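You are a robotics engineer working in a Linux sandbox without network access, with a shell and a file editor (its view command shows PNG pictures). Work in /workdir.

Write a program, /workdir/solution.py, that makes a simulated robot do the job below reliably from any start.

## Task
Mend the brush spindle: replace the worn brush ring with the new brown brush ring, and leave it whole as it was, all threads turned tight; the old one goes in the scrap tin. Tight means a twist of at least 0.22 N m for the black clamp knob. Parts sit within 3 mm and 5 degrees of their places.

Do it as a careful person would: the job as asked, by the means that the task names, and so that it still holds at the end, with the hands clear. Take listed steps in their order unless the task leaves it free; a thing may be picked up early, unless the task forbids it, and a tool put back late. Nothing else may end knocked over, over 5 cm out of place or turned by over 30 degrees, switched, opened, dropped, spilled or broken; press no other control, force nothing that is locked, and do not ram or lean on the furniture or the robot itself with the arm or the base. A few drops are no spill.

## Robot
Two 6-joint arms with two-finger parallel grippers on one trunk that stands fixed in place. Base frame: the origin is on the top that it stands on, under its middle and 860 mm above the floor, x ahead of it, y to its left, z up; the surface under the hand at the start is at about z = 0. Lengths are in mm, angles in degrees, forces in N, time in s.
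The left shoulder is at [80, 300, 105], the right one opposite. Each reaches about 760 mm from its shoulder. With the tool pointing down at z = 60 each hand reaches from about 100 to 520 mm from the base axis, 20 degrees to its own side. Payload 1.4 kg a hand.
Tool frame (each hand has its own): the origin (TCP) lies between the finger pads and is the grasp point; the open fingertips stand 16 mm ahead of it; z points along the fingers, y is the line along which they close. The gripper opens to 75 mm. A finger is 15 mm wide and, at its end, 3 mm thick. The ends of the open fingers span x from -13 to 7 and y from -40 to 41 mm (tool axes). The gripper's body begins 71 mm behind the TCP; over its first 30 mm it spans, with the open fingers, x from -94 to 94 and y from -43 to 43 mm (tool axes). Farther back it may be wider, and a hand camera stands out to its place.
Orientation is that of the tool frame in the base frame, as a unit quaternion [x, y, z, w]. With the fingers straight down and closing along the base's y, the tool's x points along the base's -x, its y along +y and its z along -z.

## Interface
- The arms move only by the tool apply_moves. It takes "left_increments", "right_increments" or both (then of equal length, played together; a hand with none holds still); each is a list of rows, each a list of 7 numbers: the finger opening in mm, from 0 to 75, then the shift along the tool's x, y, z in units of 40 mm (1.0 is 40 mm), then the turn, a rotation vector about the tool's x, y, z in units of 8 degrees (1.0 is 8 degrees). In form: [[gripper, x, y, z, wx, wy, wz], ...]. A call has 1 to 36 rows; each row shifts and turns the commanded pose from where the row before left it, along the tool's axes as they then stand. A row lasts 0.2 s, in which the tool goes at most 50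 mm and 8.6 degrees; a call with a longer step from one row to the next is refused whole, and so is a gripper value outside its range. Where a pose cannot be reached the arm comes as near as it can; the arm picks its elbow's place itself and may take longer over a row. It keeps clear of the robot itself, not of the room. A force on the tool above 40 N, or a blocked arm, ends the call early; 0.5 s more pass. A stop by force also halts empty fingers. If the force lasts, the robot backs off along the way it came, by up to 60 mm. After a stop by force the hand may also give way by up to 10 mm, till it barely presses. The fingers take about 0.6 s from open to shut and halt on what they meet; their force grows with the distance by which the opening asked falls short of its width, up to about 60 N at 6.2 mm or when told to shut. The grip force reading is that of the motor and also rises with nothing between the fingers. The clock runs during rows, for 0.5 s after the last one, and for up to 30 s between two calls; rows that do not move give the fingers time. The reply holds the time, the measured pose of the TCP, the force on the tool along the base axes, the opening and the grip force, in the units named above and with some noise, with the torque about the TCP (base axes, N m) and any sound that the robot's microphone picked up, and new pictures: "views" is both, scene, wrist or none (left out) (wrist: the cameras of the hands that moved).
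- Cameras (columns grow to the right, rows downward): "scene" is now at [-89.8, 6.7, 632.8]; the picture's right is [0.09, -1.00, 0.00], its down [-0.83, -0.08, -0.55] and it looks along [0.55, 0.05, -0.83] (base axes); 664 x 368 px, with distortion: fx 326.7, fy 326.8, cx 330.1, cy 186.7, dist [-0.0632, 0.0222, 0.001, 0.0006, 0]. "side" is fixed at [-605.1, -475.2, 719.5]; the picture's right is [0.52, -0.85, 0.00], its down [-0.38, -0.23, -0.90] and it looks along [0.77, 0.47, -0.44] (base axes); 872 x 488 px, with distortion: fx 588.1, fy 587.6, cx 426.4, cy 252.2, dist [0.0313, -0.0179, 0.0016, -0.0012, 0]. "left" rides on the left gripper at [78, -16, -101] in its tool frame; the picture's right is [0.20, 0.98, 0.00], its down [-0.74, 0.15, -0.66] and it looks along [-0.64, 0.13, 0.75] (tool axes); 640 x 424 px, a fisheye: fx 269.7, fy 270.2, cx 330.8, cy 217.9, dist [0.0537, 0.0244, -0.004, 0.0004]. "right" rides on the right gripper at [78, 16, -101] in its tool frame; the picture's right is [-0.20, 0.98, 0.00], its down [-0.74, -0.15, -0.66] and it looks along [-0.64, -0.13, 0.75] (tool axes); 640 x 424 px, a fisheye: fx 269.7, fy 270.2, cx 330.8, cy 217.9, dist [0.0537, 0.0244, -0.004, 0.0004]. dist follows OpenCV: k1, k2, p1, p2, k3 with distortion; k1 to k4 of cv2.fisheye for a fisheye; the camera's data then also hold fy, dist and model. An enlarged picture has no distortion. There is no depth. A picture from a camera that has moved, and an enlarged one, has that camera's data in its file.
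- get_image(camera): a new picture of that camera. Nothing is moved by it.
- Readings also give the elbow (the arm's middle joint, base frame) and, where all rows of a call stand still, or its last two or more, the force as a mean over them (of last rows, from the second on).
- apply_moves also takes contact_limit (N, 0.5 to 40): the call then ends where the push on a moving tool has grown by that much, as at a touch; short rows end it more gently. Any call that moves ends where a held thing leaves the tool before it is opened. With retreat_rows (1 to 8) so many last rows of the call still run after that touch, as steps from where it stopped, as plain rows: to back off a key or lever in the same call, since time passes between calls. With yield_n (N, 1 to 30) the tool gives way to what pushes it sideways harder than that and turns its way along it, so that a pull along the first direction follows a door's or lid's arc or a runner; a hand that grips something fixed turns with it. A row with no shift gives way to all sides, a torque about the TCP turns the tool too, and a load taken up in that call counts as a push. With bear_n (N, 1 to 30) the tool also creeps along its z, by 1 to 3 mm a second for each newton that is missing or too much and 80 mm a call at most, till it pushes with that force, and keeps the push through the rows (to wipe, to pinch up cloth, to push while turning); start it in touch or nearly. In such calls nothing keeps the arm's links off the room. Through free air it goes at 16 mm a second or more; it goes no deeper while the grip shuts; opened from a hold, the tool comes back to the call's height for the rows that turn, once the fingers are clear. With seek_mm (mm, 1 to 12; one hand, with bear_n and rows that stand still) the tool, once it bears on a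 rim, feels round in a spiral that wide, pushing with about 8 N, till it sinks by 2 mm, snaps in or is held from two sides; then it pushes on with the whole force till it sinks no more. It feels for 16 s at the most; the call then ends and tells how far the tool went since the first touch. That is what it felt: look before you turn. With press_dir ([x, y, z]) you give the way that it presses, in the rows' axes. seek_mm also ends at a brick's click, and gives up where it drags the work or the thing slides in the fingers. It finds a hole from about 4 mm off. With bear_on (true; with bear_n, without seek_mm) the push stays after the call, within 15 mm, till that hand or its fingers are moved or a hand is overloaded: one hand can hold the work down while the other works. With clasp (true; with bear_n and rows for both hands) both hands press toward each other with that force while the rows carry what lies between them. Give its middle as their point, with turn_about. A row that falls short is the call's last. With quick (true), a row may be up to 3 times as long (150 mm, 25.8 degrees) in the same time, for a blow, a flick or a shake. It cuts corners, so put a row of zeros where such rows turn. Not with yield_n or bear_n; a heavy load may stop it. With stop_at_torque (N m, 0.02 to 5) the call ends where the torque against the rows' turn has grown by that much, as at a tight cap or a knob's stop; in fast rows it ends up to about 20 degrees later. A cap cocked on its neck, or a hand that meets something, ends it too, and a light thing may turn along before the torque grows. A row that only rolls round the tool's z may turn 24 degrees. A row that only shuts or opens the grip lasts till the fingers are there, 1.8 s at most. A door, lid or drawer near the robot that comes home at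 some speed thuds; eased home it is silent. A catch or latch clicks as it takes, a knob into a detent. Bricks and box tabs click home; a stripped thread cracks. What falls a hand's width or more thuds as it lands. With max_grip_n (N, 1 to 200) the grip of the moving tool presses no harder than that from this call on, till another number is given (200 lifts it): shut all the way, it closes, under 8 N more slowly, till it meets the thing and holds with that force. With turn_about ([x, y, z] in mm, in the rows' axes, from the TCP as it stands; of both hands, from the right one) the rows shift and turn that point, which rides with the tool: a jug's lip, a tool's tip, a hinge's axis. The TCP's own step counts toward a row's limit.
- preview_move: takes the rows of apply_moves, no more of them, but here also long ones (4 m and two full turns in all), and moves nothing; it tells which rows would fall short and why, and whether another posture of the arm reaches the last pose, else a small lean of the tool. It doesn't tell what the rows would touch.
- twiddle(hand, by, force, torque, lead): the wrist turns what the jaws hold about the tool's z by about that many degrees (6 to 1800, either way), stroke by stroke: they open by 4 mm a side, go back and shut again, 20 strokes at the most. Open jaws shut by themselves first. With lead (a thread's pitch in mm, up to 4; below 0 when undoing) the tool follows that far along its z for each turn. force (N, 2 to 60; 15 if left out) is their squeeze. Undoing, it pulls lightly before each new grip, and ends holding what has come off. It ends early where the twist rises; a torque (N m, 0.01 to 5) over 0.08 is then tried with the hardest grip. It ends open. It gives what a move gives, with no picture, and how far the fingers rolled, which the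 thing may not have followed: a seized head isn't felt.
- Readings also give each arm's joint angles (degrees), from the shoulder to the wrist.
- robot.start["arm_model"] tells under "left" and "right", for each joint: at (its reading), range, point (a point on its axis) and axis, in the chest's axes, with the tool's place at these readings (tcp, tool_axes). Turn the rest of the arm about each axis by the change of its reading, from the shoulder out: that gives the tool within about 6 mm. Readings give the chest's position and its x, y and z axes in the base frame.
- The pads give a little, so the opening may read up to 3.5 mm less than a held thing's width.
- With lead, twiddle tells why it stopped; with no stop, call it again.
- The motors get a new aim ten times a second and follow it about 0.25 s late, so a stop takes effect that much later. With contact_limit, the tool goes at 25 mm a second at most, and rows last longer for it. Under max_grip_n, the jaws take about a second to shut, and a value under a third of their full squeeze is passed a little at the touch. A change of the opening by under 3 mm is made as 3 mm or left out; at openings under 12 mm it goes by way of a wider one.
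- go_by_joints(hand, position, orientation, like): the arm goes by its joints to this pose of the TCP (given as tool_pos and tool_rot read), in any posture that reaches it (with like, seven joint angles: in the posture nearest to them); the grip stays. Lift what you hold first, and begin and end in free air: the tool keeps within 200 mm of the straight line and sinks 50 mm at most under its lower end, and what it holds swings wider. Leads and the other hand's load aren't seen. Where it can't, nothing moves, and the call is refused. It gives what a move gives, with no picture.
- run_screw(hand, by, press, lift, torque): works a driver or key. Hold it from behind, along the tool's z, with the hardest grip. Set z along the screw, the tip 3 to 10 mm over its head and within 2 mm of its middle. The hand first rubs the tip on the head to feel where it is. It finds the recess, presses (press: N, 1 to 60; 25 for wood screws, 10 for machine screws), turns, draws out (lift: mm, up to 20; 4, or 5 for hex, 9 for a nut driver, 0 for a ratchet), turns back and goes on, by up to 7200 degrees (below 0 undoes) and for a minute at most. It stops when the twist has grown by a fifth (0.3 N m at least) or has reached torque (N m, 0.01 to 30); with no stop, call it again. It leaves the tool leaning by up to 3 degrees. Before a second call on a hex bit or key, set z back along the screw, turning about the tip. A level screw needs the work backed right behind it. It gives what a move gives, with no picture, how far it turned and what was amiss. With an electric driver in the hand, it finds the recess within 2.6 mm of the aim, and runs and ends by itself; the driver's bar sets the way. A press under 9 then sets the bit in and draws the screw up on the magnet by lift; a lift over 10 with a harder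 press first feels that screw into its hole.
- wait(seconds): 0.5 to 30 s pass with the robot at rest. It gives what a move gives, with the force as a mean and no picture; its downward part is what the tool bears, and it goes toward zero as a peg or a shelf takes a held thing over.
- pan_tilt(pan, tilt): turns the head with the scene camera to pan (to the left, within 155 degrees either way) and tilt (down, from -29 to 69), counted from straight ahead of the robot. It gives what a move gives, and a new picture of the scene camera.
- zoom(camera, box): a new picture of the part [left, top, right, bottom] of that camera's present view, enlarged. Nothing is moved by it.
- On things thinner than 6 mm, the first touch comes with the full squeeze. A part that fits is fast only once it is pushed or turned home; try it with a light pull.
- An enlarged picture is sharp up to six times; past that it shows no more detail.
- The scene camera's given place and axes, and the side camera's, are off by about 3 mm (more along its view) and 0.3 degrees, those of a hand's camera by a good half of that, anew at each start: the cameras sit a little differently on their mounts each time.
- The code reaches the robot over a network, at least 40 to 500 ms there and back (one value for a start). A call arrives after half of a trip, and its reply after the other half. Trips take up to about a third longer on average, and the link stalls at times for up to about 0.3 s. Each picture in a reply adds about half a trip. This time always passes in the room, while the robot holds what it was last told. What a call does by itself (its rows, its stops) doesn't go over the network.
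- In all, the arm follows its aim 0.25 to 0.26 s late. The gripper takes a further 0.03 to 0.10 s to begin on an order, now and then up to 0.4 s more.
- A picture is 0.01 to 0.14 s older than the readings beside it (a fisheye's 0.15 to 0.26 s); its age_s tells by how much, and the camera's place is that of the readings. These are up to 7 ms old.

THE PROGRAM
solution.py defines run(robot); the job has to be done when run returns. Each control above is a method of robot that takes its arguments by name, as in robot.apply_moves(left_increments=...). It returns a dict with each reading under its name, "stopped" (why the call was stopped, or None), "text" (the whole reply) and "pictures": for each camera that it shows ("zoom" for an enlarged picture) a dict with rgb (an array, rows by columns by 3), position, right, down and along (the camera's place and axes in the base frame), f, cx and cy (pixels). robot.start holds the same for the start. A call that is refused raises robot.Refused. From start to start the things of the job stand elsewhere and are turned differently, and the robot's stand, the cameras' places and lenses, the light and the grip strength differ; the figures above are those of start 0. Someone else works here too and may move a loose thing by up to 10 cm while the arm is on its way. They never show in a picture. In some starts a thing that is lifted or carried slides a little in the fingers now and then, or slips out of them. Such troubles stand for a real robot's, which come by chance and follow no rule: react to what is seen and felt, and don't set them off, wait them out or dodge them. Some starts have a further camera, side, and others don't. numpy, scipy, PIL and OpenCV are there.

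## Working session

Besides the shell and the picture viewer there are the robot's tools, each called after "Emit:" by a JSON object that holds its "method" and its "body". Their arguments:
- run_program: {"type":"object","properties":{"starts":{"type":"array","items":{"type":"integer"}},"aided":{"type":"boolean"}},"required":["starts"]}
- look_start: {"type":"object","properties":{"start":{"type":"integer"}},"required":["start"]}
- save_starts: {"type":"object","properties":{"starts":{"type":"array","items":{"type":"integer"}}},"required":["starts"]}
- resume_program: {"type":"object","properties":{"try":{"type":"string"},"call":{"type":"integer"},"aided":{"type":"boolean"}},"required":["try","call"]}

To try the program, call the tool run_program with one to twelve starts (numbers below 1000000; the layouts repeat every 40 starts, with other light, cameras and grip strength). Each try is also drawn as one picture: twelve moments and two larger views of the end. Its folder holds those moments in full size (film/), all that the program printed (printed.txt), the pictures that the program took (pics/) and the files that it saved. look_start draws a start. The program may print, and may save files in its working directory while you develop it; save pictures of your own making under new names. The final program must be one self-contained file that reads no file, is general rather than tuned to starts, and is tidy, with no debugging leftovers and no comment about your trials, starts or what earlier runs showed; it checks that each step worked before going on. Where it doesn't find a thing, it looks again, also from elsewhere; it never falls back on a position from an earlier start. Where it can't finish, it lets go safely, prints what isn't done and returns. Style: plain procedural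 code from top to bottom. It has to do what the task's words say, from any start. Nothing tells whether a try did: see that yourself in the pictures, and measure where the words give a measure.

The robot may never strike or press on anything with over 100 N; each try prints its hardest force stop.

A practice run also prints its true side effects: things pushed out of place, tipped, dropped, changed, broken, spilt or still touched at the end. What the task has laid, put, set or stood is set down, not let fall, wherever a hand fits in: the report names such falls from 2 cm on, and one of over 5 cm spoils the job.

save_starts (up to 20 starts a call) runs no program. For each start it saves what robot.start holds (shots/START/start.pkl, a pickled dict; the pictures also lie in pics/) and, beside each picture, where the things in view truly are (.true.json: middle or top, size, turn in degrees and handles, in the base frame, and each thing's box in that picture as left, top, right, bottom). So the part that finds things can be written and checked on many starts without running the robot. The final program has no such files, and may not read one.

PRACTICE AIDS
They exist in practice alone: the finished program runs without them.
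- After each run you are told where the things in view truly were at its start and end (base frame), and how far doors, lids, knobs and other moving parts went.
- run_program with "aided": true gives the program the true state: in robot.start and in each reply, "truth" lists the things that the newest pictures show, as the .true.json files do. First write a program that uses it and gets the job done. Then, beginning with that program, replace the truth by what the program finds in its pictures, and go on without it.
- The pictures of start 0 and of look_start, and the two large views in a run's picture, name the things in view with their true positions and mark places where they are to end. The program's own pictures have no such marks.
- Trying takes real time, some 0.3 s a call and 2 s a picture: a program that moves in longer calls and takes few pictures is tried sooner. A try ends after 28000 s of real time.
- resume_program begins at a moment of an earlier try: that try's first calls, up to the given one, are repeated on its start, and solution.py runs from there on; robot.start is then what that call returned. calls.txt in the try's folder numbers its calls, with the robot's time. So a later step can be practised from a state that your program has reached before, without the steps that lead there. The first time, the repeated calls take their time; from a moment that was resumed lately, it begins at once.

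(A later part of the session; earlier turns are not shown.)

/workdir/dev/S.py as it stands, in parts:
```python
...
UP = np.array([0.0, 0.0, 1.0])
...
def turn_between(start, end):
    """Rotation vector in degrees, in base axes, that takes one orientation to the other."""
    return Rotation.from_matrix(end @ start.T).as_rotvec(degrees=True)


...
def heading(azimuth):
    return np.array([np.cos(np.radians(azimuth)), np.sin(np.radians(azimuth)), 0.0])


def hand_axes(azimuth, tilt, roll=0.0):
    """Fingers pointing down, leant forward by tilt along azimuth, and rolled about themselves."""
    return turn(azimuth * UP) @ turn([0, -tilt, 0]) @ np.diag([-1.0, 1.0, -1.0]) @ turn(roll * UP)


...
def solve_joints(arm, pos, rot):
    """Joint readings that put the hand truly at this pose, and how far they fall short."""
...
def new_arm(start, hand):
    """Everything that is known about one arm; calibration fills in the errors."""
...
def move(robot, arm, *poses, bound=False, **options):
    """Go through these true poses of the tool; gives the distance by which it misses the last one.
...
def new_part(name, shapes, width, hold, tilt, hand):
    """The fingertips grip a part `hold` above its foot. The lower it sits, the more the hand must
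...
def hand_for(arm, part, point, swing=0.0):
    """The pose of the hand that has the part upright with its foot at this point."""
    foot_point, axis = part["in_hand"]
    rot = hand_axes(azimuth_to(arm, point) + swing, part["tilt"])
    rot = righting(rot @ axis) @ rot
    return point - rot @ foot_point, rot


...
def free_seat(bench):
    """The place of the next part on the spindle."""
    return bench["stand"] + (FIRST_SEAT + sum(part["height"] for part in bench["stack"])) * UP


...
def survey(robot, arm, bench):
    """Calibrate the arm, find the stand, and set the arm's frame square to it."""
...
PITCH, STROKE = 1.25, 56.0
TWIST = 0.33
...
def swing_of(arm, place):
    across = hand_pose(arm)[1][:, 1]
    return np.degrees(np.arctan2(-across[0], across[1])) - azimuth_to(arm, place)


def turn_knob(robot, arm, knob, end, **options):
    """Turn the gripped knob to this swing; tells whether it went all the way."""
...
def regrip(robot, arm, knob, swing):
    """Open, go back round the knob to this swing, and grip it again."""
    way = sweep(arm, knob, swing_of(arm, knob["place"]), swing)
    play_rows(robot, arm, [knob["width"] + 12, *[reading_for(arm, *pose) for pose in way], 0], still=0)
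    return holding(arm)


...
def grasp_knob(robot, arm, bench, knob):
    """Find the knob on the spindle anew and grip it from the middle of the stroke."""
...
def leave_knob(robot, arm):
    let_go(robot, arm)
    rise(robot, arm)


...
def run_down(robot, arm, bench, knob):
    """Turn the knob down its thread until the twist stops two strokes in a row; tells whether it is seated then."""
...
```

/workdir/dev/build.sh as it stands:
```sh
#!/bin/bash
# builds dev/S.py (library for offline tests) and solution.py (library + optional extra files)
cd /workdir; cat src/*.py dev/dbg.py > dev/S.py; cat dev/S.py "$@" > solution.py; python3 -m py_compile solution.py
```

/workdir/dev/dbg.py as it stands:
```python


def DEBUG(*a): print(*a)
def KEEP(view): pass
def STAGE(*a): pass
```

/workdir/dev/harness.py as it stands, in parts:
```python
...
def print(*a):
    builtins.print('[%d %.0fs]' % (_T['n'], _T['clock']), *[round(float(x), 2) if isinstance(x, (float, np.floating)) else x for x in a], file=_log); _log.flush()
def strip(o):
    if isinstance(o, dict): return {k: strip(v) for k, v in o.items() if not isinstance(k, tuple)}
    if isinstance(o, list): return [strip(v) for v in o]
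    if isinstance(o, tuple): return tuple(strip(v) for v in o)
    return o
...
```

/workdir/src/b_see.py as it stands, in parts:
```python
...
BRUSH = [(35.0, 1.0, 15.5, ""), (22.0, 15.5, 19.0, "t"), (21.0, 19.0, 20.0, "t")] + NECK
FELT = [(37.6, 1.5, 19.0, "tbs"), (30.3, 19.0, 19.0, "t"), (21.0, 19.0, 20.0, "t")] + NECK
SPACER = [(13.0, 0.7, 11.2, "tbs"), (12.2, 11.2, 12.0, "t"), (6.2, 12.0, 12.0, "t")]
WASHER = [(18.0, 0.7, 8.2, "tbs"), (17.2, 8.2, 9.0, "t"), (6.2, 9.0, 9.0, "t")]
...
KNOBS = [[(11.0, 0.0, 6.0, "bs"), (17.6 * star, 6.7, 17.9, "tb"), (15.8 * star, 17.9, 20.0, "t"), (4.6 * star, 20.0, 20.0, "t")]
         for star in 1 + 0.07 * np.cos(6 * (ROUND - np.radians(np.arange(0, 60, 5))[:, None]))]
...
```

View /workdir/view/a.png

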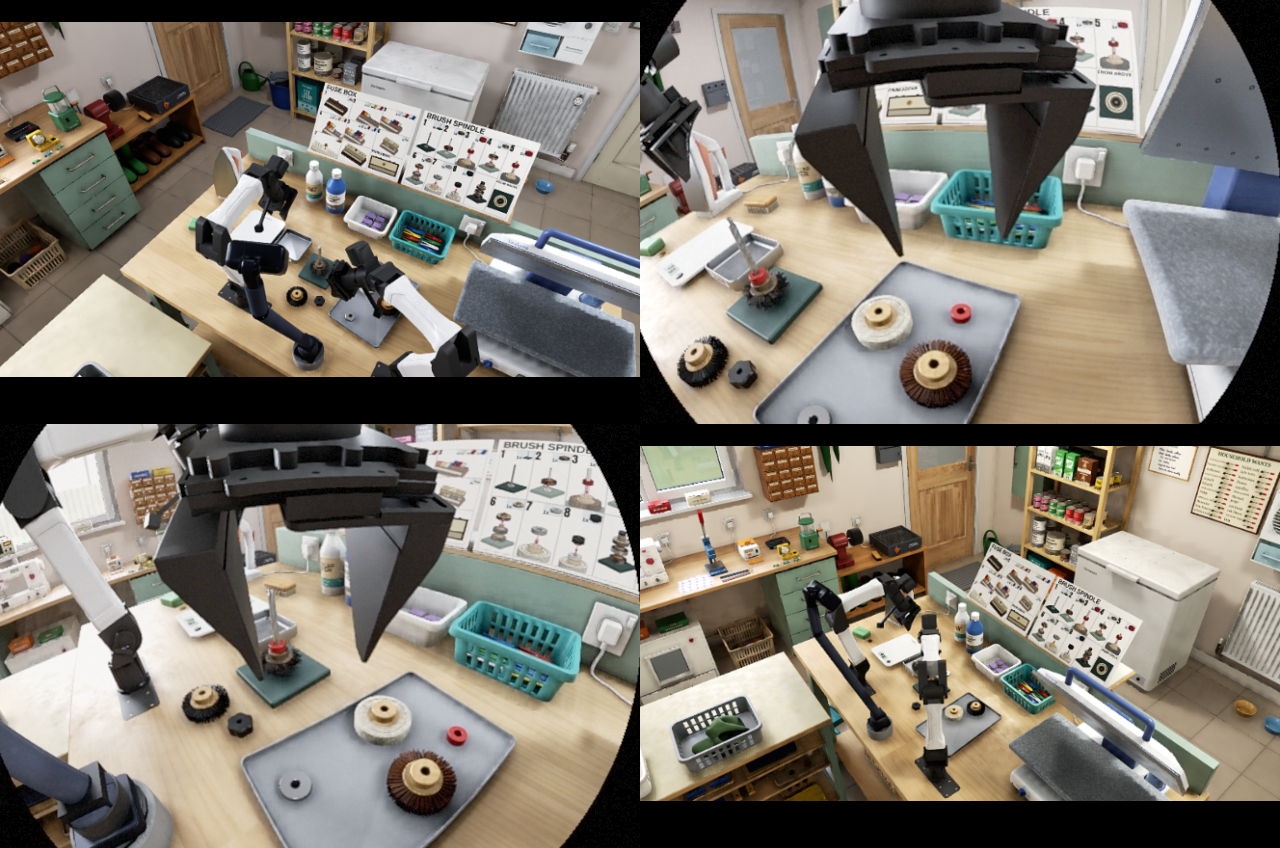

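```bash
cd /workdir
cat > dev/e5.py <<'EOF'
def experiment(robot):
    arms = {hand: new_arm(robot.start, hand) for hand in ("left", "right")}
    print('limits', arms['right']['limits'])
    arm = arms['right']
    first = True
    for az, tilt, z, swing in ((30, 50, 38, 0), (30, 44, 20, 0), (30, 44, 20, 30), (60, 44, 20, -30), (30, 33, 40, 0), (30, 25, 20, 0), (30, 12, 20, 0), (30, 25, 195, 0), (30, 44, 195, 0), (80, 44, 20, 0), (80, 25, 20, 0)):
        out = []
        for reach in (120, 160, 200, 220, 240, 260, 280, 300, 400, 500, 560):
            pos, rot = arm['foot'] + reach * heading(az) + z * UP, hand_axes(az + swing, tilt)
            p0, r0 = arm['aim']
            rows = [[75, *(r0.T @ (pos - p0) / 40), *(r0.T @ turn_between(r0, rot) / 8)]]
            r = robot.preview_move(right_increments=np.array(rows).tolist())
            if first: print(r.keys(), r['text']); first = False
            q, miss = solve_joints(arm, pos, rot)
            t = r['text']
            out.append('%d:%s/%.0f%s' % (reach, 'B' if 'body' in t else 'X' if 'short by' in t else 'ok', q[2], '!' if miss > 1 else ''))
        print(az, tilt, z, swing, ' '.join(out))
    print(t)
    worn = new_part("worn ring", [BRUSH], 32, 22, 50, "left")
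    between = [new_part("lower spacer", [SPACER], 26, 3, 44, "right"), new_part("black ring", [BRUSH], 32, 22, 33, "right"),
               new_part("upper spacer", [SPACER], 26, 3, 30, "right"), new_part("felt ring", [FELT], 32, 22, 30, "right"),
               new_part("washer", [WASHER], 36, 2, 25, "left")]
    knob = new_part("clamp knob", KNOBS, 36, 4, 12, "left")
    bench = {"stand": None, "tin": np.array([340, 225, 0.]), "stack": [worn, *between, knob], "loose": [], "lanes": []}
    arm = arms['left']; survey(robot, arm, bench)
    knob["place"] = free_seat(bench) - knob["height"] * UP
    def state(tag):
        r = robot.get_image(camera='left'); T = {t['name']: t for t in r['truth']}
        k = [t for n, t in T.items() if 'clamp' in n]; s = [t for n, t in T.items() if 'stand' in n]
        print(tag, 'swing %.1f' % swing_of(arm, knob['place']), 'Mz', arm['reply']['left_moment'][2], 'F', arm['reply']['left_contact_force'], 'knob', k and (k[0].get('yaw'), k[0]['centre']), 'stand', s and (s[0].get('yaw'), s[0]['centre']), arm['reply']['stopped'])
        return k
    grasp_knob(robot, arm, bench, knob)
    print(state('start'))
    def step(to):
        move(robot, arm, 0, hand_for(arm, knob, knob['place'], to), bound=True, still=0); state('to %d' % to)
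    for to in range(4, 57, 4): step(to)
    regrip(robot, arm, knob, -STROKE); state('regrip')
    for to in range(-48, 57, 8): step(to)
    for to in range(48, -57, -8): step(to)
    regrip(robot, arm, knob, STROKE); state('regrip')
    for to in range(52, -57, -4):
        step(to)
        if abs(arm['reply']['left_moment'][2]) > 0.5: break
    regrip(robot, arm, knob, -STROKE); state('regrip'); turn_knob(robot, arm, knob, STROKE); state('loosened')
    leave_knob(robot, arm)
    run_down(robot, arm, bench, knob); state('run down')
EOF
dev/build.sh dev/harness.py dev/e5.py && echo ok
```

```text
ok
```

Emit:
{"method": "run_program", "body": {"starts": [11], "aided": true}}

```text
start 11: the program ran to its end; ended at 218 s after 335 calls; force stops 0; side effects: none; picture: runs/014_start11/film.png
truly, at the start (base frame, mm): polisher spindle stand middle [295.0, 75.0, 80.0], turned -90.0 degrees; brown brush ring middle [285.0, -182.0, 20.0], turned -87.0 degrees; black brush ring middle [295.0, 75.0, 82.0], turned -90.0 degrees; felt buffing ring middle [295.0, 75.0, 125.0], turned -90.0 degrees; steel clamp washer middle [295.0, 75.0, 145.0], turned -90.0 degrees; black clamp knob middle [295.0, 75.0, 160.0], turned -90.0 degrees; worn brush ring middle [295.0, 75.0, 40.0], turned -90.0 degrees; scrap top [340.0, 225.0, 4.0], turned -90.0 degrees; scrap tin middle [340.0, 225.0, 14.0], turned -90.0 degrees; kitchen scale middle [320.0, 390.0, 9.0], turned -90.0 degrees; nail brush middle [520.0, 410.0, 18.0], turned 100.0 degrees; kitchen scale tare button middle [234.0, 335.0, 19.0], slid to -0.0 (shut 0.0, open 2.0); peg jaw middle [562.0, -254.0, 9.0], turned to -0.0 degrees (shut 0.0, open 17.0); sprung peg middle [571.0, -251.0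, 9.0], turned 93.0 degrees; peg jaw middle [584.0, -253.0, 9.0], turned to -0.0 degrees (shut 0.0, open 17.0); sprung peg middle [593.0, -251.0, 9.0], turned 87.0 degrees
truly, at the end (base frame, mm): polisher spindle stand middle [294.0, 77.0, 80.0], turned -92.0 degrees; brown brush ring middle [285.0, -182.0, 20.0], turned -87.0 degrees; black brush ring middle [294.0, 77.0, 82.0], turned -92.0 degrees; felt buffing ring middle [294.0, 77.0, 125.0], turned -92.0 degrees; steel clamp washer middle [294.0, 77.0, 145.0], turned -92.0 degrees; black clamp knob middle [294.0, 77.0, 160.0], turned -102.0 degrees; worn brush ring middle [294.0, 77.0, 40.0], turned -92.0 degrees; scrap top [340.0, 225.0, 4.0], turned -90.0 degrees; peg jaw middle [562.0, -254.0, 9.0], turned to -0.0 degrees (shut 0.0, open 17.0); sprung peg middle [571.0, -251.0, 9.0], turned 93.0 degrees; peg jaw middle [584.0, -253.0, 9.0], turned to -0.0 degrees (shut 0.0, open 17.0); sprung peg middle [593.0, -251.0, 9.0], turned 87.0 degrees; peg jaw middle [561.0, -171.0, 9.0], turned to -0.0 degrees (shut 0.0, open 17.0); brush tray middle [278.0, -135.0, 7.0], turned -87.0 degrees; sprung peg middle [571.0, -169.0, 9.0], turned 87.0 degrees; peg jaw middle [606.0, -254.0, 9.0], turned to -0.0 degrees (shut 0.0, open 17.0)
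truly, parts that move: kitchen scale tare button slides from 0 (shut) to 2 (open) mm: -0 at the start, -0 to -0 on the way, -0 at the end; peg jaw turns from 0 (shut) to 17 (open) degrees: -0 at the start, -0 to -0 on the way, -0 at the end; peg jaw turns from 0 (shut) to 17 (open) degrees: -0 at the start, -0 to -0 on the way, -0 at the end; peg jaw turns from 0 (shut) to 17 (open) degrees: -0 at the start, -0 to -0 on the way, -0 at the end; peg jaw turns from 0 (shut) to 17 (open) degrees: -0 at the start, -0 to -0 on the way, -0 at the end
```

```bash
cd /workdir; cut -c1-200 runs/014_start11/log.txt | grep -v -E "likely|inspect|steer"
```

```text
[0 0s] limits [[-148.  -88.    2.  -88.    2. -118.]
 [ 173.  118.  175.   88.  178.  118.]]
[1 0s] dict_keys(['stopped', 'text', 'right hand would fall short', 'truth', 'pictures']) right hand would fall short: row 1 (row 1: the arm would meet the robot's body; short by 109.0 mm and 25.0 deg
[11 0s] 30 50 38 0 120:B/164! 160:B/166 200:B/166 220:ok/165 240:ok/163 260:ok/160 280:ok/158 300:ok/154 400:ok/135 500:ok/109 560:ok/91
[22 0s] 30 44 20 0 120:B/166 160:B/167 200:B/165 220:ok/163 240:ok/161 260:ok/158 280:ok/155 300:ok/151 400:ok/130 500:ok/104 560:ok/84
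[33 0s] 30 44 20 30 120:B/163 160:ok/163 200:ok/161 220:ok/158 240:ok/156 260:ok/153 280:ok/150 300:ok/146 400:ok/125 500:ok/97 560:ok/76
[44 0s] 60 44 20 -30 120:B/163 160:B/163 200:B/161 220:B/158 240:ok/156 260:ok/153 280:ok/150 300:ok/146 400:ok/125 500:ok/97 560:ok/76
[55 0s] 30 33 40 0 120:B/157 160:B/156 200:B/152 220:ok/150 240:ok/147 260:ok/144 280:ok/141 300:ok/137 400:ok/115 500:ok/85 560:ok/60
[66 0s] 30 25 20 0 120:B/159 160:B/155 200:B/150 220:ok/147 240:ok/143 260:ok/140 280:ok/136 300:ok/132 400:ok/108 500:ok/75 560:ok/41
[77 0s] 30 12 20 0 120:B/152 160:B/146 200:ok/140 220:ok/136 240:ok/132 260:ok/127 280:ok/123 300:ok/118 400:ok/90 500:ok/43 560:X/22!
[88 0s] 30 25 195 0 120:ok/115 160:ok/113 200:ok/109 220:ok/107 240:ok/104 260:ok/102 280:ok/98 300:ok/95 400:ok/70 500:X/22! 560:X/22!
[99 0s] 30 44 195 0 120:ok/124 160:ok/124 200:ok/123 220:ok/122 240:ok/121 260:ok/119 280:ok/117 300:ok/115 400:ok/98 500:ok/71 560:ok/43
[110 0s] 80 44 20 0 120:B/166 160:B/167 200:B/165 220:B/163 240:B/161 260:B/158 280:B/155 300:ok/151 400:ok/130 500:ok/104 560:X/84
[121 0s] 80 25 20 0 120:B/159 160:B/155 200:B/150 220:B/147 240:ok/143 260:ok/140 280:ok/136 300:ok/132 400:ok/108 500:B/75 560:X/41
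[121 0s] right hand would fall short: row 1 (row 1: the arm would meet the other arm; short by 50.0 mm and 6.0 degrees; no clear posture reaches the last pose from here)
[155 67s] survey left [299.53  72.98   2.  ] [ 0.04  0.41 57.3 ] 0.63 0.4 offs [-0.   -0.14 -0.23  6.48  1.07  0.3 ] [ 0.   -0.01 -0.   -0.14  0.16 -0.01] [ 2.59  1.83 -2.79  0.07  0.24  0.14] 4131 0.
[158 74s]   grasp clamp knob [299.85  72.89 150.  ] 0
[167 84s] start swing -0.0 Mz -0.02 F [0.2, 0.0, -0.2] knob (-90.0, [295.0, 75.0, 145.0]) stand (-90.0, [295.0, 75.0, 80.0]) None
[167 84s] [{'name': 'steel clamp washer', 'centre': [295.0, 75.0, 145.0], 'size': [36.0, 34.0, 9.0], 'yaw': -90.0, 'tilt': 0, 'foot_top_z': [141.0, 150.0]}, {'name': 'black clamp knob', 'centre': [295
[169 85s] to 4 swing 2.5 Mz -0.16 F [0.1, -1.0, -0.2] knob (-90.0, [295.0, 75.0, 145.0]) stand (-90.0, [295.0, 75.0, 80.0]) None
[171 86s] to 8 swing 6.4 Mz -0.12 F [0.6, -0.3, 0.4] knob (-90.0, [295.0, 75.0, 145.0]) stand (-90.0, [295.0, 75.0, 80.0]) None
[173 87s] to 12 swing 10.6 Mz -0.08 F [0.9, -0.3, 0.2] knob (-90.0, [295.0, 75.0, 145.0]) stand (-90.0, [295.0, 75.0, 80.0]) None
[175 88s] to 16 swing 14.9 Mz -0.07 F [-0.3, 1.5, -0.7] knob (-90.0, [295.0, 75.0, 145.0]) stand (-90.0, [295.0, 75.0, 80.0]) None
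[177 90s] to 20 swing 18.9 Mz -0.1 F [0.5, 1.5, -0.8] knob (-90.0, [295.0, 75.0, 145.0]) stand (-90.0, [295.0, 75.0, 80.0]) None
[179 91s] to 24 swing 22.8 Mz -0.07 F [0.4, -0.2, 2.1] knob (-90.0, [295.0, 75.0, 145.0]) stand (-90.0, [295.0, 75.0, 80.0]) None
[181 92s] to 28 swing 27.0 Mz -0.09 F [-0.2, -0.4, 0.0] knob (-89.0, [295.0, 75.0, 145.0]) stand (-90.0, [295.0, 75.0, 80.0]) None
[183 93s] to 32 swing 31.3 Mz -0.07 F [-1.2, 1.3, 0.6] knob (-89.0, [295.0, 75.0, 145.0]) stand (-90.0, [295.0, 75.0, 80.0]) None
[185 94s] to 36 swing 35.1 Mz -0.04 F [-0.3, 2.8, 0.2] knob (-89.0, [295.0, 75.0, 145.0]) stand (-90.0, [295.0, 75.0, 80.0]) None
[187 95s] to 40 swing 39.4 Mz -0.01 F [-0.5, 0.2, -0.1] knob (-89.0, [295.0, 75.0, 145.0]) stand (-90.0, [295.0, 75.0, 80.0]) None
[189 96s] to 44 swing 43.3 Mz -0.04 F [-1.9, 1.2, 0.4] knob (-89.0, [295.0, 75.0, 145.0]) stand (-90.0, [295.0, 75.0, 80.0]) None
[191 97s] to 48 swing 47.4 Mz -0.05 F [-0.3, 0.4, -0.7] knob (-89.0, [295.0, 75.0, 145.0]) stand (-90.0, [295.0, 75.0, 80.0]) None
[193 99s] to 52 swing 51.3 Mz -0.05 F [-0.5, -1.0, -0.7] knob (-89.0, [295.0, 75.0, 145.0]) stand (-90.0, [295.0, 75.0, 80.0]) None
[195 100s] to 56 swing 55.5 Mz -0.05 F [-0.1, 0.5, 0.5] knob (-89.0, [295.0, 75.0, 145.0]) stand (-90.0, [295.0, 75.0, 80.0]) None
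[197 105s] regrip swing -56.0 Mz -0.01 F [-2.1, 2.0, -0.1] knob (-89.0, [295.0, 75.0, 145.0]) stand (-90.0, [295.0, 75.0, 80.0]) None
[199 106s] to -48 swing -48.4 Mz -0.04 F [3.0, -1.5, 2.0] knob (-89.0, [295.0, 75.0, 145.0]) stand (-90.0, [295.0, 75.0, 80.0]) None
[201 108s] to -40 swing -40.6 Mz -0.03 F [-0.5, 1.4, -0.7] knob (-89.0, [295.0, 75.0, 145.0]) stand (-90.0, [295.0, 75.0, 80.0]) None
[203 109s] to -32 swing -32.7 Mz -0.04 F [1.3, 0.6, 0.3] knob (-89.0, [295.0, 75.0, 145.0]) stand (-90.0, [295.0, 75.0, 80.0]) None
[205 110s] to -24 swing -24.7 Mz -0.07 F [-1.0, 0.2, 0.9] knob (-89.0, [295.0, 75.0, 145.0]) stand (-90.0, [295.0, 75.0, 80.0]) None
[207 111s] to -16 swing -16.8 Mz -0.04 F [1.5, -1.6, 2.6] knob (-89.0, [295.0, 75.0, 145.0]) stand (-90.0, [295.0, 75.0, 80.0]) None
[209 112s] to -8 swing -8.9 Mz -0.07 F [-1.0, 2.4, -0.3] knob (-89.0, [295.0, 75.0, 145.0]) stand (-90.0, [295.0, 75.0, 80.0]) None
[211 113s] to 0 swing -1.0 Mz -0.06 F [0.3, -1.4, 1.6] knob (-89.0, [295.0, 75.0, 145.0]) stand (-90.0, [295.0, 75.0, 80.0]) None
[213 114s] to 8 swing 7.2 Mz -0.05 F [1.4, -1.6, 2.8] knob (-89.0, [295.0, 75.0, 145.0]) stand (-90.0, [295.0, 75.0, 80.0]) None
[215 116s] to 16 swing 15.2 Mz -0.06 F [-0.7, 0.9, -0.4] knob (-89.0, [295.0, 75.0, 145.0]) stand (-90.0, [295.0, 75.0, 80.0]) None
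[217 117s] to 24 swing 22.7 Mz -0.08 F [0.6, -2.1, 1.0] knob (-89.0, [295.0, 75.0, 145.0]) stand (-90.0, [295.0, 75.0, 80.0]) None
[219 118s] to 32 swing 30.6 Mz -0.08 F [-1.3, -3.2, 2.4] knob (-89.0, [295.0, 75.0, 145.0]) stand (-90.0, [295.0, 75.0, 80.0]) None
[221 119s] to 40 swing 38.7 Mz -0.06 F [0.1, -2.9, 3.2] knob (-89.0, [295.0, 75.0, 146.0]) stand (-90.0, [295.0, 75.0, 80.0]) None
[223 120s] to 48 swing 46.4 Mz -0.07 F [0.2, -3.2, 2.8] knob (-89.0, [295.0, 75.0, 146.0]) stand (-90.0, [295.0, 75.0, 80.0]) None
[225 121s] to 56 swing 54.8 Mz -0.06 F [-1.7, -1.3, 0.8] knob (-89.0, [295.0, 75.0, 145.0]) stand (-90.0, [295.0, 75.0, 80.0]) None
[227 122s] to 48 swing 48.0 Mz 0.09 F [0.1, -1.4, 1.1] knob (-89.0, [295.0, 75.0, 145.0]) stand (-90.0, [295.0, 75.0, 80.0]) None
[229 123s] to 40 swing 40.0 Mz 0.02 F [0.2, -1.3, 1.7] knob (-89.0, [295.0, 75.0, 145.0]) stand (-90.0, [295.0, 75.0, 80.0]) None
[231 124s] to 32 swing 32.4 Mz 0.04 F [-0.8, 0.3, 0.7] knob (-89.0, [295.0, 75.0, 145.0]) stand (-90.0, [295.0, 75.0, 80.0]) None
[233 126s] to 24 swing 24.2 Mz 0.04 F [-1.2, 0.6, -0.7] knob (-89.0, [295.0, 75.0, 145.0]) stand (-90.0, [295.0, 75.0, 80.0]) None
[235 127s] to 16 swing 16.4 Mz 0.02 F [0.9, 0.0, -0.5] knob (-89.0, [295.0, 75.0, 145.0]) stand (-90.0, [295.0, 75.0, 80.0]) None
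[237 128s] to 8 swing 8.0 Mz 0.08 F [-0.4, 0.0, 0.6] knob (-89.0, [295.0, 75.0, 145.0]) stand (-90.0, [295.0, 75.0, 80.0]) None
[239 129s] to 0 swing 0.4 Mz 0.05 F [-1.6, 2.0, 0.2] knob (-89.0, [295.0, 75.0, 145.0]) stand (-90.0, [295.0, 75.0, 80.0]) None
[241 130s] to -8 swing -7.8 Mz 0.07 F [0.2, 0.9, 0.0] knob (-89.0, [295.0, 75.0, 145.0]) stand (-90.0, [295.0, 75.0, 80.0]) None
[243 131s] to -16 swing -15.5 Mz 0.03 F [-1.6, 0.7, 0.5] knob (-89.0, [295.0, 75.0, 145.0]) stand (-90.0, [295.0, 75.0, 80.0]) None
[245 132s] to -24 swing -23.8 Mz 0.04 F [-2.3, 1.1, -0.4] knob (-89.0, [295.0, 75.0, 145.0]) stand (-90.0, [295.0, 75.0, 80.0]) None
[247 134s] to -32 swing -31.6 Mz 0.04 F [-0.4, 0.2, 0.0] knob (-89.0, [295.0, 75.0, 145.0]) stand (-90.0, [295.0, 75.0, 80.0]) None
[249 135s] to -40 swing -39.7 Mz 0.04 F [1.5, -1.5, 1.5] knob (-89.0, [295.0, 75.0, 145.0]) stand (-90.0, [295.0, 75.0, 80.0]) None
[251 136s] to -48 swing -47.4 Mz 0.03 F [1.1, 0.7, -0.2] knob (-89.0, [295.0, 75.0, 145.0]) stand (-90.0, [295.0, 75.0, 80.0]) None
[253 137s] to -56 swing -55.5 Mz 0.05 F [0.1, 1.9, -0.1] knob (-89.0, [295.0, 75.0, 145.0]) stand (-90.0, [295.0, 75.0, 80.0]) None
[255 143s] regrip swing 55.7 Mz -0.03 F [-0.1, -1.8, 0.5] knob (-89.0, [295.0, 75.0, 145.0]) stand (-90.0, [295.0, 75.0, 80.0]) None
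[257 144s] to 52 swing 52.0 Mz 0.02 F [1.4, -1.1, -0.2] knob (-89.0, [295.0, 75.0, 145.0]) stand (-90.0, [295.0, 75.0, 80.0]) None
[259 145s] to 48 swing 48.2 Mz 0.02 F [-0.5, 1.2, 1.3] knob (-89.0, [295.0, 75.0, 145.0]) stand (-90.0, [295.0, 75.0, 80.0]) None
[261 146s] to 44 swing 44.1 Mz 0.01 F [0.2, 0.0, 1.0] knob (-89.0, [295.0, 75.0, 145.0]) stand (-90.0, [295.0, 75.0, 80.0]) None
[263 147s] to 40 swing 40.3 Mz 0.06 F [1.0, -3.6, 2.5] knob (-89.0, [295.0, 75.0, 145.0]) stand (-90.0, [295.0, 75.0, 80.0]) None
[265 149s] to 36 swing 36.3 Mz 0.03 F [0.4, 0.0, 1.3] knob (-89.0, [295.0, 75.0, 145.0]) stand (-90.0, [295.0, 75.0, 80.0]) None
[267 150s] to 32 swing 32.2 Mz 0.01 F [0.7, -0.9, 0.5] knob (-89.0, [295.0, 75.0, 145.0]) stand (-90.0, [295.0, 75.0, 80.0]) None
[269 151s] to 28 swing 28.2 Mz 0.03 F [0.5, -0.8, -0.1] knob (-89.0, [295.0, 75.0, 145.0]) stand (-90.0, [295.0, 75.0, 80.0]) None
[271 152s] to 24 swing 24.1 Mz 0.03 F [1.4, -2.1, 0.6] knob (-89.0, [295.0, 75.0, 145.0]) stand (-90.0, [295.0, 75.0, 80.0]) None
[273 153s] to 20 swing 20.3 Mz 0.02 F [0.4, -1.9, 0.7] knob (-90.0, [295.0, 75.0, 145.0]) stand (-90.0, [295.0, 75.0, 80.0]) None
[275 154s] to 16 swing 16.6 Mz 0.04 F [0.6, -2.0, 1.8] knob (-90.0, [295.0, 75.0, 145.0]) stand (-90.0, [295.0, 75.0, 80.0]) None
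[277 156s] to 12 swing 12.4 Mz 0.09 F [-2.8, 0.7, 0.7] knob (-90.0, [295.0, 75.0, 145.0]) stand (-90.0, [295.0, 75.0, 80.0]) None
[279 157s] to 8 swing 8.9 Mz 0.08 F [0.1, -2.5, 1.5] knob (-90.0, [295.0, 75.0, 145.0]) stand (-90.0, [295.0, 75.0, 80.0]) None
[281 158s] to 4 swing 4.8 Mz 0.06 F [0.8, -1.6, 0.9] knob (-90.0, [295.0, 75.0, 145.0]) stand (-90.0, [295.0, 75.0, 80.0]) None
[283 159s] to 0 swing 1.1 Mz 0.15 F [-0.1, -0.2, 0.8] knob (-90.0, [295.0, 75.0, 145.0]) stand (-90.0, [295.0, 75.0, 80.0]) None
[285 160s] to -4 swing -2.5 Mz 0.23 F [-2.7, -0.7, -0.8] knob (-90.0, [295.0, 75.0, 145.0]) stand (-90.0, [295.0, 75.0, 80.0]) None
[287 161s] to -8 swing -6.3 Mz 0.34 F [-2.1, -0.7, 0.0] knob (-90.0, [295.0, 75.0, 145.0]) stand (-90.0, [295.0, 75.0, 80.0]) None
[289 162s] to -12 swing -10.0 Mz 0.34 F [-0.6, -2.1, 2.5] knob (-90.0, [295.0, 75.0, 145.0]) stand (-90.0, [295.0, 75.0, 80.0]) None
[291 163s] to -16 swing -13.4 Mz 0.39 F [-1.7, -0.3, -0.3] knob (-90.0, [295.0, 75.0, 145.0]) stand (-90.0, [295.0, 75.0, 80.0]) None
[293 164s] to -20 swing -17.0 Mz 0.42 F [-2.5, -0.9, -0.2] knob (-91.0, [295.0, 75.0, 145.0]) stand (-90.0, [295.0, 75.0, 80.0]) None
[295 166s] to -24 swing -20.8 Mz 0.48 F [-2.4, -0.6, 0.1] knob (-91.0, [295.0, 76.0, 145.0]) stand (-91.0, [295.0, 76.0, 80.0]) None
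[297 167s] to -28 swing -24.4 Mz 0.41 F [-1.5, 0.1, 0.6] knob (-92.0, [295.0, 76.0, 145.0]) stand (-91.0, [295.0, 76.0, 80.0]) None
[299 168s] to -32 swing -27.9 Mz 0.63 F [-1.3, -0.4, -0.1] knob (-92.0, [295.0, 76.0, 145.0]) stand (-92.0, [294.0, 76.0, 80.0]) None
[301 171s] regrip swing -55.9 Mz 0.0 F [1.1, 0.2, 0.4] knob (-92.0, [295.0, 76.0, 145.0]) stand (-92.0, [294.0, 76.0, 80.0]) None
[302 175s]     stroke 111.08 150.47 off [-0.02  1.86  0.42] w 34.3 F [-1.2, 1.7, -0.1] M -0.05
[303 175s] loosened swing 55.1 Mz -0.05 F [-1.2, 1.7, -0.1] knob (-92.0, [294.0, 76.0, 145.0]) stand (-91.0, [294.0, 76.0, 80.0]) None
[308 180s]   grasp clamp knob [299.09  74.38 150.47] 0
[316 192s]     stroke -55.36 149.98 off [-0.82 -0.75 -0.12] w 34.3 F [1.2, -0.6, 2.0] M 0.07
[318 200s]   STOPPED stopped in row 7 (left hand): the torque grew by the amount asked; the commanded pose is now the measured one
[318 200s]     stroke -41.32 149.83 off [-1.49 -0.2   0.73] w 34.0 F [0.5, 0.4, 0.2] M 0.01
[323 204s]   grasp clamp knob [298.91  74.52 149.83] 0
[332 215s]   STOPPED stopped in row 2 (left hand): the torque grew by the amount asked; the commanded pose is now the measured one
[332 215s]     stroke -3.24 150.1 off [-0.23  0.16 -0.51] w 34.7 F [0.3, 2.2, -0.7] M -0.15
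[335 218s] run down swing -2.3 Mz -0.05 F [-1.0, 1.0, -0.8] knob (-92.0, [294.0, 77.0, 145.0]) stand (-92.0, [294.0, 77.0, 80.0]) None
[335 218s] wall {'preview_move': 31, 'apply_moves': 607, 'get_image': 142, 'zoom': 12} cpu 28.69 rss 303
```

```bash
cd /workdir
grep -H " load " runs/01[23]_*/log.txt | python3 -c "
import sys,re
import numpy as np
for l in sys.stdin:
    a=[np.array(x.split(),float) for x in re.findall(r'\[([^\]]*)\]',l.split(' load ')[1])]
    if abs(a[0][0])>2.2 or abs(a[0][2])>1.5 or abs(a[1]).max()>2: print(l[5:130].strip())
" | head -40
```

```text
012_start1/log.txt:[152 308s]     load [ 1.4  -1.04  1.53] lean [-1.18 -1.2  -0.  ] score 0.49 support 0.41 w 34.8
012_start1/log.txt:[267 525s]     load [-0.32 -0.43 -1.72] lean [ 0.28 -0.09 -0.  ] score 0.58 support 0.58 w 30.6
012_start1/log.txt:[299 575s]     load [ 1.87 -1.67 -3.35] lean [ -0.04 -13.7    0.  ] score 0.47 support 0.32 w 24.6
012_start1/log.txt:[303 585s]     load [-0.99  1.08  2.44] lean [ 0.12 13.9   0.  ] score 0.68 support 0.84 w 24.6
012_start1/log.txt:[358 676s]     load [ 0.24 -0.22 -3.86] lean [ -0.5  -16.77  -0.  ] score 0.58 support 0.44 w 24.8
012_start1/log.txt:[362 690s]     load [ 7.51 -1.53  7.41] lean [ 0.16  5.43 -0.  ] score 0.39 support 0.24 w 23.8
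012_start1/log.txt:[366 698s]     load [ 5.36 -1.85  7.34] lean [-0.11  3.39  0.  ] score 0.49 support 0.29 w 23.8
012_start1/log.txt:[370 707s]     load [ 5.49 -0.23  5.46] lean [  0.76 -12.24   0.  ] score 0.49 support 0.58 w 23.8
012_start2/log.txt:[93 126s]     load [ 3.82 -0.74  2.44] lean [-0.52 -2.3   0.  ] score 0.53 support 0.47 w 34.5
012_start2/log.txt:[285 442s]     load [ 0.95 -1.31 -1.74] lean [ 0.03 -0.03  0.  ] score 0.64 support 0.59 w 29.7
012_start2/log.txt:[317 479s]     load [-6.22 -1.46 -6.86] lean [ -0.71 -17.12   0.  ] score 0.49 support 0.31 w 24.2
012_start2/log.txt:[321 488s]     load [ 7.45 -0.09  5.09] lean [ 0.75 17.42  0.  ] score 0.68 support 0.8 w 24.2
012_start2/log.txt:[348 519s]     load [-0.03 -1.09  2.35] lean [ 0.14 -0.02 -0.  ] score 0.51 support 0.64 w 29.7
012_start2/log.txt:[378 561s]     load [ 1.58  0.06 -2.56] lean [ -0.47 -16.52   0.  ] score 0.57 support 0.47 w 24.2
012_start2/log.txt:[382 572s]     load [ 1.85 -1.74  3.  ] lean [ 0.59 16.02 -0.  ] score 0.69 support 0.68 w 24.2
012_start2/log.txt:[410 605s]     load [11.19  1.31  0.17] lean [ 0.65 -7.84  0.  ] score 0.48 support 0.41 w 30.1
012_start2/log.txt:[417 620s]     load [4.56 1.54 1.29] lean [-1.13  4.21 -0.  ] score 0.54 support 0.44 w 30.1
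012_start2/log.txt:[441 649s]     load [ 8.34 -2.63  1.12] lean [ 0.09  0.06 -0.  ] score 0.59 support 0.43 w 29.7
012_start2/log.txt:[475 680s]     load [-0.09 -0.13 -0.48] lean [-0.11 -2.84 -0.  ] score 0.55 support 0.43 w 29.7
012_start2/log.txt:[491 694s]     load [ 4.01 -1.75 -1.36] lean [-0.56 -6.33  0.  ] score 0.56 support 0.45 w 29.7
012_start2/log.txt:[505 705s]     load [ 2.42 -0.15 -0.03] lean [ 0.88 -0.05 -0.  ] score 0.55 support 0.47 w 29.7
012_start2/log.txt:[518 716s]     load [-4.42 -0.35  1.53] lean [-0.52  6.47 -0.  ] score 0.51 support 0.43 w 29.7
012_start2/log.txt:[534 730s]     load [ 2.66  0.49 -1.11] lean [-0.1  -6.46 -0.  ] score 0.61 support 0.47 w 29.5
012_start2/log.txt:[560 751s]     load [-1.58 -0.15  1.41] lean [ 0.04  6.37 -0.  ] score 0.5 support 0.47 w 29.5
012_start2/log.txt:[576 765s]     load [-0.38  0.19 -1.23] lean [-0.54 -6.32 -0.  ] score 0.59 support 0.48 w 29.5
012_start3/log.txt:[93 118s]     load [ 2.65 -0.3   0.3 ] lean [-0.3  -1.23  0.  ] score 0.59 support 0.6 w 34.3
012_start3/log.txt:[149 239s]     load [-0.93 -0.19 -1.52] lean [ 0.25  0.2  -0.  ] score 0.52 support 0.51 w 34.7
012_start3/log.txt:[312 459s]     load [-1.05 -1.45 -3.59] lean [ -0.41 -18.86  -0.  ] score 0.48 support 0.3 w 23.8
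012_start3/log.txt:[316 469s]     load [0.99 0.06 0.93] lean [ 0.16 21.51 -0.  ] score 0.56 support 0.76 w 23.8
012_start3/log.txt:[375 539s]     load [-1.06 -0.79 -2.58] lean [ -0.63 -11.5    0.  ] score 0.55 support 0.59 w 23.8
012_start3/log.txt:[418 598s]     load [ 9.56 -0.25  0.01] lean [ 0.4  -6.69  0.  ] score 0.52 support 0.45 w 30.4
012_start3/log.txt:[425 612s]     load [-5.69 -1.53  0.9 ] lean [ 0.08  2.57 -0.  ] score 0.59 support 0.51 w 30.4
012_start3/log.txt:[448 640s]     load [ 8.46 -1.95  0.62] lean [ 0.17  0.21 -0.  ] score 0.59 support 0.42 w 29.6
012_start3/log.txt:[481 668s]     load [ 0.72  0.29 -0.69] lean [-0.39 -3.5   0.  ] score 0.55 support 0.41 w 29.6
012_start3/log.txt:[498 681s]     load [-5.   -0.51  0.18] lean [ 0.83 -0.46  0.  ] score 0.58 support 0.52 w 29.2
012_start3/log.txt:[511 691s]     load [ 2.91  0.93 -0.24] lean [ 0.53 -0.24 -0.  ] score 0.57 support 0.43 w 29.2
012_start3/log.txt:[524 701s]     load [-2.4   0.26  0.05] lean [-0.14  0.23 -0.  ] score 0.56 support 0.53 w 29.2
012_start4/log.txt:[291 472s]     load [-5.61 -0.57 -8.75] lean [ -0.76 -18.35  -0.  ] score 0.46 support 0.32 w 23.9
012_start4/log.txt:[295 482s]     load [ 9.08 -0.82  5.95] lean [ 0.63 18.   -0.  ] score 0.63 support 0.76 w 23.9
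012_start4/log.txt:[354 558s]     load [ 2.17  0.45 -2.66] lean [ -0.07 -16.32   0.  ] score 0.53 support 0.43 w 23.9
```

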